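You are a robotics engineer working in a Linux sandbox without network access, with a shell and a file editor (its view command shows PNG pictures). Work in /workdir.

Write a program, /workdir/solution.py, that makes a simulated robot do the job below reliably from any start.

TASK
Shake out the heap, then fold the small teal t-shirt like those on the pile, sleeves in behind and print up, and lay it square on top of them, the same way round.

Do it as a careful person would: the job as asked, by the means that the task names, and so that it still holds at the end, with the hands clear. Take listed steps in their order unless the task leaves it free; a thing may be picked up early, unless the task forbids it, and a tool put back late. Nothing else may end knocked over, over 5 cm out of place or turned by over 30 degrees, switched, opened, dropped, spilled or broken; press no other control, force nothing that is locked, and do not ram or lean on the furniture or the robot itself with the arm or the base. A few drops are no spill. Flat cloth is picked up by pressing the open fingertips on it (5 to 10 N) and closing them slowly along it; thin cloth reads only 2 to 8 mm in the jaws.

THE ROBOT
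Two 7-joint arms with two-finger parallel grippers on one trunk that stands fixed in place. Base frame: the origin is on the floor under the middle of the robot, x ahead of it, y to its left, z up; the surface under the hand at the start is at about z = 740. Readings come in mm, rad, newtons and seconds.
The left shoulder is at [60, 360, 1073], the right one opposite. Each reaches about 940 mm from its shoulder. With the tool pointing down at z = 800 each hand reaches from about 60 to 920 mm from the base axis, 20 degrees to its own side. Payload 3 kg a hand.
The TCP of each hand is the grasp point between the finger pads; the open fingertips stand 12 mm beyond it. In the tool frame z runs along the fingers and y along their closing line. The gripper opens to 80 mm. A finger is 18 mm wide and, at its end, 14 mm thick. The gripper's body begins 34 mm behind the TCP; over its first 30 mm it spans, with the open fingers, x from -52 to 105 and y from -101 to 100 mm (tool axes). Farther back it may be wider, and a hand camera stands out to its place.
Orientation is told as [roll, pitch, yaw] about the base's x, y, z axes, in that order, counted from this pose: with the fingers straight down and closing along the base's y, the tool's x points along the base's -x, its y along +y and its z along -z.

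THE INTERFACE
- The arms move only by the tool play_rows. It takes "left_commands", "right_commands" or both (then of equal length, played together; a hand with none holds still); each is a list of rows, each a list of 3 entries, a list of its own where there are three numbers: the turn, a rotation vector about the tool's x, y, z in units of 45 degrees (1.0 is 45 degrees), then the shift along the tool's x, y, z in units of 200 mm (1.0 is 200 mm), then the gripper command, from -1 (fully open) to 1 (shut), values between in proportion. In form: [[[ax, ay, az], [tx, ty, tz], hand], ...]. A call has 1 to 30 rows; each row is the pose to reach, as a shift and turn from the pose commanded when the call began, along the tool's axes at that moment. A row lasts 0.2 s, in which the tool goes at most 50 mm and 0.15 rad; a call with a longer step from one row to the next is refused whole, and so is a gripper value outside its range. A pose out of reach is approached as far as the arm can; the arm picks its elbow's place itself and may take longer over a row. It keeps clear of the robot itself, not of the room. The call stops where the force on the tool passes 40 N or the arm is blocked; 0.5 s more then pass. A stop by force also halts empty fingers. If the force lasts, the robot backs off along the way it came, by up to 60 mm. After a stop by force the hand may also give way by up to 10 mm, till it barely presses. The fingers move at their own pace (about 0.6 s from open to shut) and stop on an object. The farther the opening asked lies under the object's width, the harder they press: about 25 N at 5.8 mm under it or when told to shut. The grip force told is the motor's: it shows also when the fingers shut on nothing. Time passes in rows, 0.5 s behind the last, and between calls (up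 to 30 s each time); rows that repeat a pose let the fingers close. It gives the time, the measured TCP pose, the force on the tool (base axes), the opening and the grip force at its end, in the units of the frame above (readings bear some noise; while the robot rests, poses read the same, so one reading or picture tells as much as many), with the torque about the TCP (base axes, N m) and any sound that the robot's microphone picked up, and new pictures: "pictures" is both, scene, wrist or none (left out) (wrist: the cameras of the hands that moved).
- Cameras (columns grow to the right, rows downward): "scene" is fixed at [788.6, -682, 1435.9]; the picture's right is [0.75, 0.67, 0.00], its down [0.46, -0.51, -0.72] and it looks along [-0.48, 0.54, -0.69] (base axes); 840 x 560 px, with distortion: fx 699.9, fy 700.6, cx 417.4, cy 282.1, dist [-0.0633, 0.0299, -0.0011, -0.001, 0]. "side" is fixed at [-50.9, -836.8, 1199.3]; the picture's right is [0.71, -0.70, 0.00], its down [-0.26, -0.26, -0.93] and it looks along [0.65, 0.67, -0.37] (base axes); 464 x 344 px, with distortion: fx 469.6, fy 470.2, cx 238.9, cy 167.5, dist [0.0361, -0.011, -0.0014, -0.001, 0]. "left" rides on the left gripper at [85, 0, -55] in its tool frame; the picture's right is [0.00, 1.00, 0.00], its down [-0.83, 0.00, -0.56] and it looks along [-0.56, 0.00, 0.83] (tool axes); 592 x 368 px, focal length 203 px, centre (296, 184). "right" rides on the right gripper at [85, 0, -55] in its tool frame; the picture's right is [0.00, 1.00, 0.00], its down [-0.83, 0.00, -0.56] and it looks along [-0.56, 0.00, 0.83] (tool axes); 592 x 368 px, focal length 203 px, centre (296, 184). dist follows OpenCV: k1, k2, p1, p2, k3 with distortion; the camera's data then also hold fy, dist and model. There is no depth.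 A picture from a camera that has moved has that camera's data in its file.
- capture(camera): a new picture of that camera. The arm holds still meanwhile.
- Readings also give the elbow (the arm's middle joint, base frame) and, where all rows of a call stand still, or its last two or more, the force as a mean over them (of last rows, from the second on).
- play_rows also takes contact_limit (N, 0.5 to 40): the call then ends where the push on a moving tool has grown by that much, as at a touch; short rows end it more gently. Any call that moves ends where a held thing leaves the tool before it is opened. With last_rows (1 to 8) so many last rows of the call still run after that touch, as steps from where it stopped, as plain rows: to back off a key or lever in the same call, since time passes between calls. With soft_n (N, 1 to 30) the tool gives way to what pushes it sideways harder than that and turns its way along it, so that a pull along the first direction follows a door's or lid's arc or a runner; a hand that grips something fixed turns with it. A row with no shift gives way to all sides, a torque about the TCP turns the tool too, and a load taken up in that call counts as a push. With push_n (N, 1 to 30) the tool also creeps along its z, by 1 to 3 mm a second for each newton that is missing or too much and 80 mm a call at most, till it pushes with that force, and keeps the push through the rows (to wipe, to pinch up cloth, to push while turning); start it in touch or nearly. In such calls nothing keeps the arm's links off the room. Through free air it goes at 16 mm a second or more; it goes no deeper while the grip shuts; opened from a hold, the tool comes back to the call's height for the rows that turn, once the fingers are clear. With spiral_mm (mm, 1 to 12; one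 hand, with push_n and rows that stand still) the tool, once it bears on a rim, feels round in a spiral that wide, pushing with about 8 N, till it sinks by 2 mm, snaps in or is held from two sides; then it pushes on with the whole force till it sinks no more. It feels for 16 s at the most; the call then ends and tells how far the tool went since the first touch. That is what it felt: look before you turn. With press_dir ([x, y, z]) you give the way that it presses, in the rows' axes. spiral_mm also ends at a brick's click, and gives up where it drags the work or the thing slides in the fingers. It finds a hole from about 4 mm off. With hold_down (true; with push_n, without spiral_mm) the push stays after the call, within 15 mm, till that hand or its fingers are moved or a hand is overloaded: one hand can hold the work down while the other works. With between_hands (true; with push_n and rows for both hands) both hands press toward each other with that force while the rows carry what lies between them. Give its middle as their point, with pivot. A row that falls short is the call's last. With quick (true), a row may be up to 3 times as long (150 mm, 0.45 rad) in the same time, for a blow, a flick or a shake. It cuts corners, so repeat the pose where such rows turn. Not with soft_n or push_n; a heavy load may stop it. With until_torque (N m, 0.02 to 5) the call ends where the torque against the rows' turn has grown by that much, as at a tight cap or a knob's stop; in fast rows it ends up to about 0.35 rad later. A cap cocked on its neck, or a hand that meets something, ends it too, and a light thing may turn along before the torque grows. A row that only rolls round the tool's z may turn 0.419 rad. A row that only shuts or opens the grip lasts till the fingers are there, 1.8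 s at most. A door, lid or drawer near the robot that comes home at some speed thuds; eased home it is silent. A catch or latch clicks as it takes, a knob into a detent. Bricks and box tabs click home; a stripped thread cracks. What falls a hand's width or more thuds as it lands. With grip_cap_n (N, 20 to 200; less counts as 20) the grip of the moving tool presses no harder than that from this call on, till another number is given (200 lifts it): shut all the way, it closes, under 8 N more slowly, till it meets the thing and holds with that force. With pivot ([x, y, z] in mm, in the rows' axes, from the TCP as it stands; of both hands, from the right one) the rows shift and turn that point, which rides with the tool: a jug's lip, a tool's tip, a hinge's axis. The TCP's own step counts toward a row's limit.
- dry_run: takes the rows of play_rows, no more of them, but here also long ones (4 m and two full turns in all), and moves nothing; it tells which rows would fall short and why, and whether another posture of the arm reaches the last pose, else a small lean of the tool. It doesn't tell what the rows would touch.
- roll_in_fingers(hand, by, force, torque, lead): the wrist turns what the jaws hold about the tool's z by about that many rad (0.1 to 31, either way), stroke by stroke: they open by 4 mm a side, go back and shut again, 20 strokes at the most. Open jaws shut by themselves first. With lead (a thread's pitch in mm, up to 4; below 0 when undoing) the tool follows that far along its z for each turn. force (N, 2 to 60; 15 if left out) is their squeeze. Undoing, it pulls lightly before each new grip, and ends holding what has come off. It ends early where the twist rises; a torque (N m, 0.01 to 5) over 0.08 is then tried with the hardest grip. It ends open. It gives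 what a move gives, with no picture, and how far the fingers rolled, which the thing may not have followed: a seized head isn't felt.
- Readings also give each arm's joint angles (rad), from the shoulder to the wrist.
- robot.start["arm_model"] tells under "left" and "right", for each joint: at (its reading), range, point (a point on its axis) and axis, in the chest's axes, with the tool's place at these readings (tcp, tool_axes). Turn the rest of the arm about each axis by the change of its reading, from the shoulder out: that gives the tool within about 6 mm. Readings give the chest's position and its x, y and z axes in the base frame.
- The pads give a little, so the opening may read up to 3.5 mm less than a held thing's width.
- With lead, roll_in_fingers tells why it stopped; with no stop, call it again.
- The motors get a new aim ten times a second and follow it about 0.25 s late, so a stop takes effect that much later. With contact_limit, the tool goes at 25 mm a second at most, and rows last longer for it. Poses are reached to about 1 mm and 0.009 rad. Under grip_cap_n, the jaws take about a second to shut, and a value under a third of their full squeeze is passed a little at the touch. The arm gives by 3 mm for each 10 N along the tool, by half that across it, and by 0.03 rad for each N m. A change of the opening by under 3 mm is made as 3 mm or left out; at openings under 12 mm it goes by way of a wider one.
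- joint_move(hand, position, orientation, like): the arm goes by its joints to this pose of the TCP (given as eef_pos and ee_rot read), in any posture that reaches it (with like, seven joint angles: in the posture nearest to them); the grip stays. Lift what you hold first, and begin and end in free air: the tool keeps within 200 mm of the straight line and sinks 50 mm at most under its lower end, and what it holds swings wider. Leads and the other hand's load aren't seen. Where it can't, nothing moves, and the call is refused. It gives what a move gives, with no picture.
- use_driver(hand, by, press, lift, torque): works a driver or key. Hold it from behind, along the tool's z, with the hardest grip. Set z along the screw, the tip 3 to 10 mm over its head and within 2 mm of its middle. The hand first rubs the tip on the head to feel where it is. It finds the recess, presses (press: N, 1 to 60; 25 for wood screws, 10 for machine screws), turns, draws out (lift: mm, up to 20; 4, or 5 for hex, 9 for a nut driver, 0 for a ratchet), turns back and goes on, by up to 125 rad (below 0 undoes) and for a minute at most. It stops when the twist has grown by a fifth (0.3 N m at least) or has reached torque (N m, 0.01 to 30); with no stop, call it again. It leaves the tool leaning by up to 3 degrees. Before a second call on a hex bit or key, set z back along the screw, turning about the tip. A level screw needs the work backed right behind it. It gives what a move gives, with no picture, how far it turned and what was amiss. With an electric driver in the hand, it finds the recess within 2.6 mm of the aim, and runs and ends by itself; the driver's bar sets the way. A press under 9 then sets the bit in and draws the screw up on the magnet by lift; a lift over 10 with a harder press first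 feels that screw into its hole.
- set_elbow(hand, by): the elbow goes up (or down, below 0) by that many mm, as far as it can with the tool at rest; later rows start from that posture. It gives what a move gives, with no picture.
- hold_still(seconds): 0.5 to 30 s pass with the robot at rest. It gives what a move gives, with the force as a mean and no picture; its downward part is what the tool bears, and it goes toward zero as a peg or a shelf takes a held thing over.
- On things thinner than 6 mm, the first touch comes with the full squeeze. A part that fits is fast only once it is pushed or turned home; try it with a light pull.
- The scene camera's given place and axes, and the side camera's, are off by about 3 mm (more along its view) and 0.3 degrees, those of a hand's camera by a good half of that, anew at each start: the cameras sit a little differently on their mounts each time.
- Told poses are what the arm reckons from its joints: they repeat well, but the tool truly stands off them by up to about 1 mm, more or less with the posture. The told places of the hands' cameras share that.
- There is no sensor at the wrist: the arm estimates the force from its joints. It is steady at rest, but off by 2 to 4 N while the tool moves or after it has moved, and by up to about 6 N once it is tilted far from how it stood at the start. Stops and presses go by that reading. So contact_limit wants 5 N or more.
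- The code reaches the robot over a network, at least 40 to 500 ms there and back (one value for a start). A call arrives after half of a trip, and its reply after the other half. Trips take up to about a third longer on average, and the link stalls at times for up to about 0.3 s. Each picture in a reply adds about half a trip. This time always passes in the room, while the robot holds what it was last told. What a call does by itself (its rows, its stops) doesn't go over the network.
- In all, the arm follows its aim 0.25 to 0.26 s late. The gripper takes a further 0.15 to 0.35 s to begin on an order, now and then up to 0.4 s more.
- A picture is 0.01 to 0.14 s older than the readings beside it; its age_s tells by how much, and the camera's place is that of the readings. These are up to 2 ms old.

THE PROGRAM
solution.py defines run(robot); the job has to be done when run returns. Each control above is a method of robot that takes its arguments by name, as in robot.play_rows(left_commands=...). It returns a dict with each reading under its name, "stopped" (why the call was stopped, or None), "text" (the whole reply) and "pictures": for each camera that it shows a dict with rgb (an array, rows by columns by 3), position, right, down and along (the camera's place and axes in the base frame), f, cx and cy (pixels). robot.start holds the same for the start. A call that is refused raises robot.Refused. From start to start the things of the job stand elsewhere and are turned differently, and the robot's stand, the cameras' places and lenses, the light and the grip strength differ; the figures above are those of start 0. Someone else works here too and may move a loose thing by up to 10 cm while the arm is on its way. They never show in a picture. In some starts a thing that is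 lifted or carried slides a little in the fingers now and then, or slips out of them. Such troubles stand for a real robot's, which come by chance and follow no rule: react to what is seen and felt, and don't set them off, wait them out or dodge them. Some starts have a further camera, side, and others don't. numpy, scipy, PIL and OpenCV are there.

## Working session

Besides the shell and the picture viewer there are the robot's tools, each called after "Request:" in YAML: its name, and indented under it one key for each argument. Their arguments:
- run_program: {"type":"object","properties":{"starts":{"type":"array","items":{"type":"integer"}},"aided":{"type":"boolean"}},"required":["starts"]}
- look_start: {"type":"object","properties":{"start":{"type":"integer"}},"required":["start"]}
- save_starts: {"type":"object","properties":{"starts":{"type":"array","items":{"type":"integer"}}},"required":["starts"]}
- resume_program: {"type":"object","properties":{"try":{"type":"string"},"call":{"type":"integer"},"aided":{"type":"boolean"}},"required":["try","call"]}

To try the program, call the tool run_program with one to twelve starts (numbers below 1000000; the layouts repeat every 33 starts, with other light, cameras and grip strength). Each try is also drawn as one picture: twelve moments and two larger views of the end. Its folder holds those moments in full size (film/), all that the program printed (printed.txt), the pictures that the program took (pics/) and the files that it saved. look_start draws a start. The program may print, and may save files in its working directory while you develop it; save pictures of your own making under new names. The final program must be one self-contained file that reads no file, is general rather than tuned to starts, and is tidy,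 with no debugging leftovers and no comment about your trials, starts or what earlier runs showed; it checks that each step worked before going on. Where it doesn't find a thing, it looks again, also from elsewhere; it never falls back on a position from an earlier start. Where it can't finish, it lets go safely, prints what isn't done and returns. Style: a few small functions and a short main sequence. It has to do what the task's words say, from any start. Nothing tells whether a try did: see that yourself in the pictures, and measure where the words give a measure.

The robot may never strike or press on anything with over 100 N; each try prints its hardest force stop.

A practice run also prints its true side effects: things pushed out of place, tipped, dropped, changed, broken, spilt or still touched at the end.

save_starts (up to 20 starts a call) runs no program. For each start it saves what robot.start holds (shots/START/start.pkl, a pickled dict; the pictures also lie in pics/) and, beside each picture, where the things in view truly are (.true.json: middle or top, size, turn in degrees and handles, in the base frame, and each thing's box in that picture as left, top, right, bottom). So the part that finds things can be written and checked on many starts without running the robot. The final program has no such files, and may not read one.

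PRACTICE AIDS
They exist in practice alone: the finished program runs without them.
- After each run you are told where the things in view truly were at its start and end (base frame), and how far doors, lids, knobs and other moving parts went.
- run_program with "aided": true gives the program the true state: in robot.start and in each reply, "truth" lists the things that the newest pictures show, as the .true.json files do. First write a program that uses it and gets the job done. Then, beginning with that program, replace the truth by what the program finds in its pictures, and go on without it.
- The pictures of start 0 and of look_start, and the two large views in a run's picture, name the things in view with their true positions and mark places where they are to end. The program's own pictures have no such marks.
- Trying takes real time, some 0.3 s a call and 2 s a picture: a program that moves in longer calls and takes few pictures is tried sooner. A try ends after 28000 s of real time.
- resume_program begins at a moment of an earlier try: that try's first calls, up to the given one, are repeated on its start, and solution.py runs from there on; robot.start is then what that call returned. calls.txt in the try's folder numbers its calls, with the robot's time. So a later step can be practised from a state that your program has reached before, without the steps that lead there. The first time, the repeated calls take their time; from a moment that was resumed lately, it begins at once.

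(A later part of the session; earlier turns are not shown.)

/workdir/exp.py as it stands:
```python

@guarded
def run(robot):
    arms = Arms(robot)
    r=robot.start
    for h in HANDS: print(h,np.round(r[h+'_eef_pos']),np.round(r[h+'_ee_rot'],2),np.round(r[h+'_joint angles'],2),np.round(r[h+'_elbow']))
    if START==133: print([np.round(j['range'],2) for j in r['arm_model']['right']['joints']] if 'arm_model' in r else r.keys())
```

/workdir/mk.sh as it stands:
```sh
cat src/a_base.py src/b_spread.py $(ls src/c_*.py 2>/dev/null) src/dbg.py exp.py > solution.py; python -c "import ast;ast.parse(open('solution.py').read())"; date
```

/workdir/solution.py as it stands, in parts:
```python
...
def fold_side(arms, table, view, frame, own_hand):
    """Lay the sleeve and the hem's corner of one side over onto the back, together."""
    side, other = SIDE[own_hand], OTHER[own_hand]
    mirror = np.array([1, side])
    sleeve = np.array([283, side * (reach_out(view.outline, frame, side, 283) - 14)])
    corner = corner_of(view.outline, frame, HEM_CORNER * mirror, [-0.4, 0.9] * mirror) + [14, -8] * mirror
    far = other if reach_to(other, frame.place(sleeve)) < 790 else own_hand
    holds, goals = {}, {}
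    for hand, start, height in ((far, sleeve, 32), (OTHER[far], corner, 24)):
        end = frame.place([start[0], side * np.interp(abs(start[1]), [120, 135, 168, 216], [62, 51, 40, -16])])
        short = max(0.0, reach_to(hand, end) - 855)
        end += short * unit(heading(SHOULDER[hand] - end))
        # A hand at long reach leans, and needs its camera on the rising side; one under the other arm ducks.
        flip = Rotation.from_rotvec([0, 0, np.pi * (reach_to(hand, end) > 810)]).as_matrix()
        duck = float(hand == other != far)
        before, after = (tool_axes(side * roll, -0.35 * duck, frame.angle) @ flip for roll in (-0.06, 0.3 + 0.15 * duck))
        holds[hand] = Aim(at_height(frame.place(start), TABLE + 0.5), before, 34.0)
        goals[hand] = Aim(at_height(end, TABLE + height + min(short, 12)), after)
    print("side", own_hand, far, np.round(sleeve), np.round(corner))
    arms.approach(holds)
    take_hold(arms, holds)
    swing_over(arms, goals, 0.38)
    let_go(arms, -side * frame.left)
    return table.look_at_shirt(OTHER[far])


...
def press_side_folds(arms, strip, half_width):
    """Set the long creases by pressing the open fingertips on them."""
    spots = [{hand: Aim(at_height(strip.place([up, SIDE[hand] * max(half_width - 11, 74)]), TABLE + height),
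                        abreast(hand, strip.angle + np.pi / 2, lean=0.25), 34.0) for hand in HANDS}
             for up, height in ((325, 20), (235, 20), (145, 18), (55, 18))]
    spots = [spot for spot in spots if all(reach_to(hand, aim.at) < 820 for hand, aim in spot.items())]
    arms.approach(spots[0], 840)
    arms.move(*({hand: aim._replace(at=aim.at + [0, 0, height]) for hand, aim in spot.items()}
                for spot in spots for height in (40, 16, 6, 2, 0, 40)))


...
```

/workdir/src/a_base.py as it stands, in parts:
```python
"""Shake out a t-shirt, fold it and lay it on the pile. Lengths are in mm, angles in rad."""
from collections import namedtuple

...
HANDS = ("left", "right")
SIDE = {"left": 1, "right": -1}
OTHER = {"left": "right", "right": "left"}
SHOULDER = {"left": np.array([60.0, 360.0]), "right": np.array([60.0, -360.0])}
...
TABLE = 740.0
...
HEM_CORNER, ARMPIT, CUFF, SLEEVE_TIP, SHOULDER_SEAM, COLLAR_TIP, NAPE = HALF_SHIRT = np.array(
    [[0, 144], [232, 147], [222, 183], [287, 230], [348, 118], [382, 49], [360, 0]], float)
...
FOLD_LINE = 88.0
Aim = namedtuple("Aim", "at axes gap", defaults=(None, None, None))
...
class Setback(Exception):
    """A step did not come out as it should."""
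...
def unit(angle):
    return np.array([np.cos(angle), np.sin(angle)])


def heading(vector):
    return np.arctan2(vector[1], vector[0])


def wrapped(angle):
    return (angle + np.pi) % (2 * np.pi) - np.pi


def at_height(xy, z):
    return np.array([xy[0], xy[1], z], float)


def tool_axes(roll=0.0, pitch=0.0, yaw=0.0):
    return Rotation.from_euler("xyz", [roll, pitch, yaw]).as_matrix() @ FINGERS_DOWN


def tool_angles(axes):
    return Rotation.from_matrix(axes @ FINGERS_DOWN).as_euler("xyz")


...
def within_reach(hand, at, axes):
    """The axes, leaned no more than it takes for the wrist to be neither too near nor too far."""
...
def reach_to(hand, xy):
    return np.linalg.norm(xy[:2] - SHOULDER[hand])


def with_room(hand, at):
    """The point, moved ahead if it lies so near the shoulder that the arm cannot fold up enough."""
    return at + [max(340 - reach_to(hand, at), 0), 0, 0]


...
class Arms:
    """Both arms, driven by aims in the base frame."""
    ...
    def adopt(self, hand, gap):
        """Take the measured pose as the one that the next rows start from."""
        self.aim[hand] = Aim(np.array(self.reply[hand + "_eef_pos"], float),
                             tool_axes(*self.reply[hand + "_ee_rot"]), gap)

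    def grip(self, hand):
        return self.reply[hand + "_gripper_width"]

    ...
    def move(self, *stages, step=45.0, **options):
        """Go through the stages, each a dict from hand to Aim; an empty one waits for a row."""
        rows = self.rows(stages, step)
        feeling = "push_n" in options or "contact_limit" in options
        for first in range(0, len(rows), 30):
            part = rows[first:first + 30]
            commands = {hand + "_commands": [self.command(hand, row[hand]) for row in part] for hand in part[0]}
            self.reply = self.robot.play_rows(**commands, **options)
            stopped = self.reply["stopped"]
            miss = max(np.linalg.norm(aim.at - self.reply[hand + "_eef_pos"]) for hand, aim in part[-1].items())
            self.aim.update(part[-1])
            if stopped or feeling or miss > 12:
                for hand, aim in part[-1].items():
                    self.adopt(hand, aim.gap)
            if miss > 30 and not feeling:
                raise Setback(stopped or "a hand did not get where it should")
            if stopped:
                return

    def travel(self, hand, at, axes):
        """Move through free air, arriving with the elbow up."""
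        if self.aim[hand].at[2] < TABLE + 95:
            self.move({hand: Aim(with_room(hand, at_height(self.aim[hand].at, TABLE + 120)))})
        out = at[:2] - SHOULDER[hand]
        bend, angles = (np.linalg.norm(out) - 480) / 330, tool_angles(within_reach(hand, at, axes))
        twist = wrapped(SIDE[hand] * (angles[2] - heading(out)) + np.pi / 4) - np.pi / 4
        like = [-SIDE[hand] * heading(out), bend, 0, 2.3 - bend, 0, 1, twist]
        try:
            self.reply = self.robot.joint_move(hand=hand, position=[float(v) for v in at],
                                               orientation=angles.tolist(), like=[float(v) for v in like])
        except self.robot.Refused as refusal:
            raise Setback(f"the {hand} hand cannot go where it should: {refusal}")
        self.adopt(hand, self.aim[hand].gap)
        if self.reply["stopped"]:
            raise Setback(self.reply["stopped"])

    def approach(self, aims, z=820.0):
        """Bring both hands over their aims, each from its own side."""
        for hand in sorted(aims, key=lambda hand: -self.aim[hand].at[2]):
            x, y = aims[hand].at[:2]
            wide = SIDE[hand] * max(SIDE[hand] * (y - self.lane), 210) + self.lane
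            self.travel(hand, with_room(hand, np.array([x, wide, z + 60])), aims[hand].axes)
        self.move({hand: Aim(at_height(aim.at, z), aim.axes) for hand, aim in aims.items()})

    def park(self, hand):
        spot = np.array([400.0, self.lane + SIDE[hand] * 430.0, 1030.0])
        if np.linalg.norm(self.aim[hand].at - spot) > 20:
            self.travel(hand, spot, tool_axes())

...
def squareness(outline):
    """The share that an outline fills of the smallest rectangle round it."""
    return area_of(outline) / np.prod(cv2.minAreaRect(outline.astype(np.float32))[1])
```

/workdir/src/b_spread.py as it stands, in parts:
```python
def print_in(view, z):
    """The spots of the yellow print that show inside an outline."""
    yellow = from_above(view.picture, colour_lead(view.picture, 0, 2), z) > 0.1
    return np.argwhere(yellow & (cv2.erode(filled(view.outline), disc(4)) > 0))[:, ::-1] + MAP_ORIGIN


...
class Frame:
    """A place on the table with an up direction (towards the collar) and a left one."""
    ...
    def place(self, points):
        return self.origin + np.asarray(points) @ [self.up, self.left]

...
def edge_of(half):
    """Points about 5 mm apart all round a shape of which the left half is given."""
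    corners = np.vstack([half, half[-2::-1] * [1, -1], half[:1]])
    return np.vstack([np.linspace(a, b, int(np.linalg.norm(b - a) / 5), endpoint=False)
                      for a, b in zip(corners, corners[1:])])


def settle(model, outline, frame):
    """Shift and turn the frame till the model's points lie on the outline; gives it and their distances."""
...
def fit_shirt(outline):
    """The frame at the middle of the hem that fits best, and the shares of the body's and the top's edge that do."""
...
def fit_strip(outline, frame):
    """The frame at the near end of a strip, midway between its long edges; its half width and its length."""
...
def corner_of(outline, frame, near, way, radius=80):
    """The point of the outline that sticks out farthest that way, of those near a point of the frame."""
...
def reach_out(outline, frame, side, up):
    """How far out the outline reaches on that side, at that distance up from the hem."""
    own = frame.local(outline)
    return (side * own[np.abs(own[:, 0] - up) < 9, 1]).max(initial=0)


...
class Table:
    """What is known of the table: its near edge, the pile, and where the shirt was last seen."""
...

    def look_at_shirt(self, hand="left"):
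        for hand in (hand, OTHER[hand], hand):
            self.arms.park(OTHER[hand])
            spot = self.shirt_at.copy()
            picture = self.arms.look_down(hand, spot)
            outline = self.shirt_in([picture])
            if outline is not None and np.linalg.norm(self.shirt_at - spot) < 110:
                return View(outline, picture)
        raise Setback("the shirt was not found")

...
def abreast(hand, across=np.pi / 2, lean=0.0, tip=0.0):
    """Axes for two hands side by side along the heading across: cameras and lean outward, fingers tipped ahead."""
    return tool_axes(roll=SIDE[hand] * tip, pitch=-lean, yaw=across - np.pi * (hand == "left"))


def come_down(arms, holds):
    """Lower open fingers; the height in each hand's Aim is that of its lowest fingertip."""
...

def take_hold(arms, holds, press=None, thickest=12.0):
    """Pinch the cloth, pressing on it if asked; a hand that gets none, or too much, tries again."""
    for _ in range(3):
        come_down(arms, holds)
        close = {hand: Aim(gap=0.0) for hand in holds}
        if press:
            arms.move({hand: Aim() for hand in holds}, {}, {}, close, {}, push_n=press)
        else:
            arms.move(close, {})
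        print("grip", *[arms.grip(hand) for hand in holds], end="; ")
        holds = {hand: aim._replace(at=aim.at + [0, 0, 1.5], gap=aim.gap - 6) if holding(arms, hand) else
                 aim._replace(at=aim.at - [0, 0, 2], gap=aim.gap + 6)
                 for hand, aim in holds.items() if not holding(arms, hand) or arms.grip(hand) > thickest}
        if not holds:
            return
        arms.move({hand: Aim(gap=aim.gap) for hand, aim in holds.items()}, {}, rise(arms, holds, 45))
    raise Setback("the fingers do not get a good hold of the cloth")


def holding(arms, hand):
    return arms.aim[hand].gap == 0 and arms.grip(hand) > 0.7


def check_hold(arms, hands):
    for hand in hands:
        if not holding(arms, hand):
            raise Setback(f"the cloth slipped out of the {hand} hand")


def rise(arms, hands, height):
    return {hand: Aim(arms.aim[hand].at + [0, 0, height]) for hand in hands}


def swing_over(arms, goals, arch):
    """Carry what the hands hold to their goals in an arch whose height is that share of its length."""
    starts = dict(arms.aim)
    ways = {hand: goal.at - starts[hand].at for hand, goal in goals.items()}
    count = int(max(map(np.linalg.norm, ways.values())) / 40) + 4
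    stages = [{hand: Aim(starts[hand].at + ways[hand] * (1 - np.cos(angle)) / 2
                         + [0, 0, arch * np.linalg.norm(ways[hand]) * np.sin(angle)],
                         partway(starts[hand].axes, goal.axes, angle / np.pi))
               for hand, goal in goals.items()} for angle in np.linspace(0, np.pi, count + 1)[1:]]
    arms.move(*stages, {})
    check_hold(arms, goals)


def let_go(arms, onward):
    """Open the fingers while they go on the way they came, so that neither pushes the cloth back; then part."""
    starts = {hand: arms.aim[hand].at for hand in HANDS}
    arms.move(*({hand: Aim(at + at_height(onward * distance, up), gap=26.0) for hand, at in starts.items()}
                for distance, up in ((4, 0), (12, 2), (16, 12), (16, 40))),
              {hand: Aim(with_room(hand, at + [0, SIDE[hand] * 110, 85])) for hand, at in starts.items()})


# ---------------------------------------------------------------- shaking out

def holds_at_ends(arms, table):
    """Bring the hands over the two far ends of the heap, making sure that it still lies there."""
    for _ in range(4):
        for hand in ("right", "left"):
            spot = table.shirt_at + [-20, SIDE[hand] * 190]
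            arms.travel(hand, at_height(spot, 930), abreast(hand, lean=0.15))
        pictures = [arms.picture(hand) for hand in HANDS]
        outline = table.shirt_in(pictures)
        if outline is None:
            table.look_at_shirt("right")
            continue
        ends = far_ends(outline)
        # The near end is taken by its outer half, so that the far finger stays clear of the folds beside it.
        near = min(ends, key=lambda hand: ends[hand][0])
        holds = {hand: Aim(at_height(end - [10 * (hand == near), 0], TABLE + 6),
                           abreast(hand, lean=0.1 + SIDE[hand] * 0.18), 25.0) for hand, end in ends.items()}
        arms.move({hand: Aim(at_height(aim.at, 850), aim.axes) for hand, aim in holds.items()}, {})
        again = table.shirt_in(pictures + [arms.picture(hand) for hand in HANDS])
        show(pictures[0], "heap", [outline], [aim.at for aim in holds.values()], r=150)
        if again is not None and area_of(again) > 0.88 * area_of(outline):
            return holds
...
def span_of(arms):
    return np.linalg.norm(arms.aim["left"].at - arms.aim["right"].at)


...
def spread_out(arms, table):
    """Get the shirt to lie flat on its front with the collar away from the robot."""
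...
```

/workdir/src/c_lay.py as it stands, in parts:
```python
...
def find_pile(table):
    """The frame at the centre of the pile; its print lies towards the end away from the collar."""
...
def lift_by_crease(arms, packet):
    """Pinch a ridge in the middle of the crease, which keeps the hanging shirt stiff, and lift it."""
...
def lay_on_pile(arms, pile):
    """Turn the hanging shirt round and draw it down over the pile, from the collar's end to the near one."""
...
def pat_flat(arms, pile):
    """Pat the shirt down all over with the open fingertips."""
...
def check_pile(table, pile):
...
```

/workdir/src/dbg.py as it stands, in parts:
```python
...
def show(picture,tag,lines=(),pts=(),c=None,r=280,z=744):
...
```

```bash
cd /workdir && rm -rf old/src3 && cp -r src old/src3 && python - <<'E'
p='src/a_base.py'; s=open(p).read()
s=s.replace('''    """The point, moved ahead if it lies so near the shoulder that the arm cannot fold up enough."""
    return at + [max(340 - reach_to(hand, at), 0), 0, 0]''','''    """The point, moved ahead if it lies so near the trunk or the shoulder that the arm cannot fold up enough."""
    return at + [max(340 - reach_to(hand, at), 330 - at[0], 0), 0, 0]''')
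s=s.replace('''            if miss > 30 and not feeling:
                raise Setback(stopped or "a hand did not get where it should")
''','''            if miss > 30 and not feeling and "left the tool" not in (stopped or ""):
                raise Setback(stopped or "a hand did not get where it should")
''')
old=s[s.index("        if self.aim[hand].at[2] < TABLE + 95:"):s.index("    def approach(")]
s=s.replace(old,'''        out = at[:2] - SHOULDER[hand]
        bend, angles = (np.linalg.norm(out) - 480) / 330, tool_angles(within_reach(hand, at, axes))
        twist = wrapped(SIDE[hand] * (angles[2] - heading(out)) + np.pi / 4) - np.pi / 4
        like = [-SIDE[hand] * heading(out), bend, 0, 2.3 - bend, 0, 1, twist]
        for clearance in (95, 200, 300):
            if self.aim[hand].at[2] < TABLE + clearance:
                self.back_off(hand, TABLE + clearance + 20)
            try:
                self.reply = self.robot.joint_move(hand=hand, position=[float(v) for v in at],
                                                   orientation=angles.tolist(), like=[float(v) for v in like])
            except self.robot.Refused:
                print("REFUSED", hand, at.round(), clearance)
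                continue
            self.adopt(hand, self.aim[hand].gap)
            if not self.reply["stopped"]:
                return
        raise Setback(f"the {hand} hand cannot go where it should")

    def back_off(self, hand, z):
        """Lift the hand, then move it to its own side and set it upright."""
        at, axes, _ = self.aim[hand]
        aside = with_room(hand, at_height(at, z) + [0, SIDE[hand] * 110 * (SIDE[hand] * (at[1] - self.lane) < 250), 0])
        self.move({hand: Aim(at + [0, 0, 30])}, {hand: Aim(aside, tool_axes(yaw=tool_angles(axes)[2]))})

''')
open(p,'w').write(s)

p='src/b_spread.py'; s=open(p).read()
old=s[s.index("def take_hold("):s.index("def holding(")]
s=s.replace(old,'''def take_hold(arms, holds, press=None, thickest=12.0):
    """Pinch the cloth, pressing on it if asked; a hand that gets none, or too much, tries again."""
    for _ in range(3):
        come_down(arms, holds)
        f0 = [round(arms.reply[hand + "_contact_force"][2]) for hand in holds]
        close = {hand: Aim(gap=0.0) for hand in holds}
        if press:
            arms.move({hand: Aim() for hand in holds}, {}, {}, close, {}, push_n=press)
        else:
            arms.move(close, {})
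        print("grip", *[arms.grip(hand) for hand in holds], *f0, *[round(arms.reply[hand + "_contact_force"][2]) for hand in holds], end="; ")
        too_deep = [hand for hand in holds if arms.reply["stopped"] or arms.grip(hand) > thickest]
        holds = {hand: aim._replace(at=aim.at + [0, 0, 1.5], gap=aim.gap - 4) if hand in too_deep else
                 aim._replace(at=aim.at - [0, 0, 2], gap=aim.gap + 6)
                 for hand, aim in holds.items() if hand in too_deep or not holding(arms, hand)}
        if not holds:
            return
        arms.move({hand: Aim(gap=aim.gap) for hand, aim in holds.items()}, {}, rise(arms, holds, 45))
    raise Setback("the fingers do not get a good hold of the cloth")


''')
old=s[s.index("    arms.move(*stages, {})\n    check_hold(arms, goals)"):s.index("# ---------------------------------------------------------------- shaking out")]
s=s.replace(old,'''    arms.move(*stages, {})
    if not all(holding(arms, hand) for hand in goals):
        # What is still held goes to the nearer end of the arch.
        done = np.argmin([np.linalg.norm(stage["left"].at - arms.aim["left"].at) for stage in stages])
        print("SLIP", done, count)
        arms.move(*(stages[done:] if done >= count / 2 else stages[done::-1]))


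def let_go(arms, onward, hands=HANDS):
    """Loosen the fingers and open them as they slide on, so that they neither drag the cloth nor push it back."""
    starts = {hand: arms.aim[hand].at for hand in hands}
    arms.move({hand: Aim(gap=13.0) for hand in hands},
              *({hand: Aim(at + at_height(onward * distance, up), gap=24.0) for hand, at in starts.items()}
                for distance, up in ((6, 0), (11, 3), (13, 8))))
    for hand in sorted(hands, key=lambda hand: -starts[hand][0]):
        arms.back_off(hand, TABLE + 115)


def put_down(arms, table):
    """After a setback: lower what the hands still hold onto the free part of the table and get them clear."""
    held = [hand for hand in HANDS if holding(arms, hand)]
    for hand in sorted(set(HANDS) - set(held), key=lambda hand: -arms.aim[hand].at[0]):
        arms.move({hand: Aim(gap=max(arms.aim[hand].gap, 24.0))})
        arms.park(hand)
    if held:
        middle = np.mean([arms.aim[hand].at for hand in held], 0)
        if middle[2] > TABLE + 60:
            table.shirt_at = np.array([table.front + 200, arms.lane])
            arms.move(*({hand: Aim(arms.aim[hand].at - middle + at_height(table.shirt_at + [ahead, 0], z)) for hand in held}
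                        for ahead, z in ((-60, middle[2]), (110, TABLE + 30))))
        let_go(arms, unit(0), held)


''')
s=s.replace('''    def look_at_shirt(self, hand="left"):
        for hand in (hand, OTHER[hand], hand):''','''    def look_at_shirt(self, hand="left"):
        for hand in (hand, OTHER[hand], hand):''')
open(p,'w').write(s)
E
cat > src/c_fold.py <<'E'


# ---------------------------------------------------------------- folding

def fold_side(arms, table, view, frame, own_hand):
    """Lay the sleeve and the hem's corner of one side over onto the back, together."""
    side, other = SIDE[own_hand], OTHER[own_hand]
    mirror = np.array([1, side])
    sleeve = np.array([283, side * (reach_out(view.outline, frame, side, 283) - 14)])
    corner = corner_of(view.outline, frame, HEM_CORNER * mirror, [-0.4, 0.9] * mirror) + [14, -8] * mirror
    far = other if reach_to(other, frame.place(sleeve)) < 790 else own_hand
    holds, goals = {}, {}
    for hand, start, height in ((far, sleeve, 32), (OTHER[far], corner, 24)):
        end = frame.place([start[0], side * np.interp(abs(start[1]), [120, 135, 168, 216], [68, 56, 36, -20])])
        short = max(0.0, reach_to(hand, end) - 855)
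        end += short * unit(heading(SHOULDER[hand] - end))
        # A hand at long reach leans, and needs its camera on the rising side; one under the other arm ducks.
        flip = Rotation.from_rotvec([0, 0, np.pi * (reach_to(hand, end) > 810)]).as_matrix()
        duck = float(hand == other != far)
        before, after = (tool_axes(side * roll, -0.35 * duck, frame.angle) @ flip for roll in (-0.06, 0.3 + 0.15 * duck))
        holds[hand] = Aim(at_height(frame.place(start), TABLE + 0.5), before, 34.0)
        goals[hand] = Aim(at_height(end, TABLE + height + min(short, 12)), after)
    print("side", own_hand, far, np.round(sleeve), np.round(corner))
    arms.approach(holds)
    take_hold(arms, holds)
    swing_over(arms, goals, 0.38)
    let_go(arms, -side * frame.left)


def press_side_folds(arms, strip, half_width):
    """Set the long creases by pressing the open fingertips on them."""
    spots = [{hand: Aim(at_height(strip.place([up, SIDE[hand] * max(half_width - 11, 74)]), TABLE + height),
                        abreast(hand, strip.angle + np.pi / 2, lean=0.25), 34.0) for hand in HANDS}
             for up, height in ((325, 20), (235, 20), (145, 18), (55, 18))]
    spots = [spot for spot in spots if all(reach_to(hand, aim.at) < 820 for hand, aim in spot.items())]
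    arms.approach(spots[0], 840)
    arms.move(*({hand: aim._replace(at=aim.at + [0, 0, height]) for hand, aim in spot.items()}
                for spot in spots for height in (40, 16, 6, 2, 0, 40)))


def fold_in_half(arms, table, view, frame):
    """Lay the hem over onto the collar."""
    strip, half_width, length = fit_strip(view.outline, frame)
    print("strip", round(half_width), round(length))
    press_side_folds(arms, strip, half_width)
    across, holds = strip.angle + np.pi / 2, {}
    for hand in HANDS:
        corner = corner_of(view.outline, strip, [0, SIDE[hand] * half_width], [-1, SIDE[hand]], 50)
        holds[hand] = Aim(at_height(strip.place(corner + [8, -SIDE[hand] * 12]), TABLE + 1.5), abreast(hand, across, 0.25, 0.06), 36.0)
    take_hold(arms, holds)
    back = np.clip(strip.place([length, 0])[0] - 790, 0, 140)
    if back > 10:
        arms.move(*({hand: Aim(arms.aim[hand].at + at_height(-strip.up * distance, 14)) for hand in HANDS}
                    for distance in (0, back)), {}, step=25)
        strip = Frame(strip.place([-back, 0]), strip.angle)
    span = span_of(arms) + 6
    swing_over(arms, {hand: Aim(at_height(strip.place([length + 2, SIDE[hand] * span / 2]), TABLE + 36),
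                                abreast(hand, across, 0.25, -0.4)) for hand in HANDS}, 0.32)
    let_go(arms, strip.up)
    table.shirt_at = strip.place([285, 0])


def as_flat(view, frame=None):
    """The frame of the shirt if it lies flat on its front, else None."""
    frame, body, top = fit_shirt(view.outline)
    return frame if body > 0.65 and top > 0.8 and len(print_in(view, TABLE + 4)) < 200 else None


def with_sides_in(view, frame, hands):
    """The frame of the shirt if the sides of these hands are folded in and the rest lies flat, else None."""
    edge = edge_of(HALF_SHIRT)
    print("   before", *[np.int32([reach_out(view.outline, frame, SIDE[hand], up) for up in range(20, 340, 75)]) for hand in hands])
    for hand in hands:
        edge = edge[SIDE[hand] * edge[:, 1] < FOLD_LINE - 12]
    frame, distance = settle(edge, view.outline, frame)
    widths = np.array([[reach_out(view.outline, frame, SIDE[hand], up) for up in range(20, 340, 75)] for hand in hands])
    show(view.picture, "side", [view.outline, frame.place(edge_of(HALF_SHIRT))]); print("   widths", *np.int32(widths), np.mean(distance < 15).round(2))
    return frame if np.abs(widths - FOLD_LINE).max() < 30 and np.mean(distance < 15) > 0.6 else None


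def as_packet(view, frame):
    """The frame at the middle of the crease if the shirt is folded to the pile's size, else None."""
    packet, half_width, length = fit_strip(view.outline, frame)
    show(view.picture, "packet", [view.outline], [packet.origin], r=150); print("packet", round(half_width), round(length), round(squareness(view.outline), 2))
    return packet if abs(half_width - FOLD_LINE) < 16 and abs(length - 202) < 28 else None


def fold(arms, table, view, frame):
    """Make the three folds, each again if it left the shirt as it was; gives the frame at the last crease."""
    steps = partial(fold_side, own_hand="left"), partial(fold_side, own_hand="right"), fold_in_half
    shapes = as_flat, partial(with_sides_in, hands=["left"]), partial(with_sides_in, hands=HANDS), as_packet
    for step, before, after in zip(steps, shapes, shapes[1:]):
        for tries_left in (2, 1, 0):
            try:
                step(arms, table, view, frame)
            except Setback as setback:
                print("setback:", setback)
                put_down(arms, table)
            view = table.look_at_shirt()
            folded = after(view, frame)
            frame = folded or before(view, frame)
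            if folded:
                break
            if not (frame and tries_left):
                raise Setback("the shirt is not folded neatly")
    return frame
E
sed -i 's/^from collections import namedtuple/from collections import namedtuple\nfrom functools import partial/' src/a_base.py
cat > exp_full.py <<'E'

@guarded
def run(robot):
    arms = Arms(robot)
    table = Table(arms); print('front',table.front,'lane',arms.lane)
    view, frame = spread_out(arms, table)
    packet = fold(arms, table, view, frame)
    pile = find_pile(table)
    lift_by_crease(arms, packet)
    lay_on_pile(arms, pile)
    pat_flat(arms, pile)
    check_pile(table, pile)
E
cp exp_full.py exp.py; sh mk.sh
```

```text
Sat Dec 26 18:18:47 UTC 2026
```

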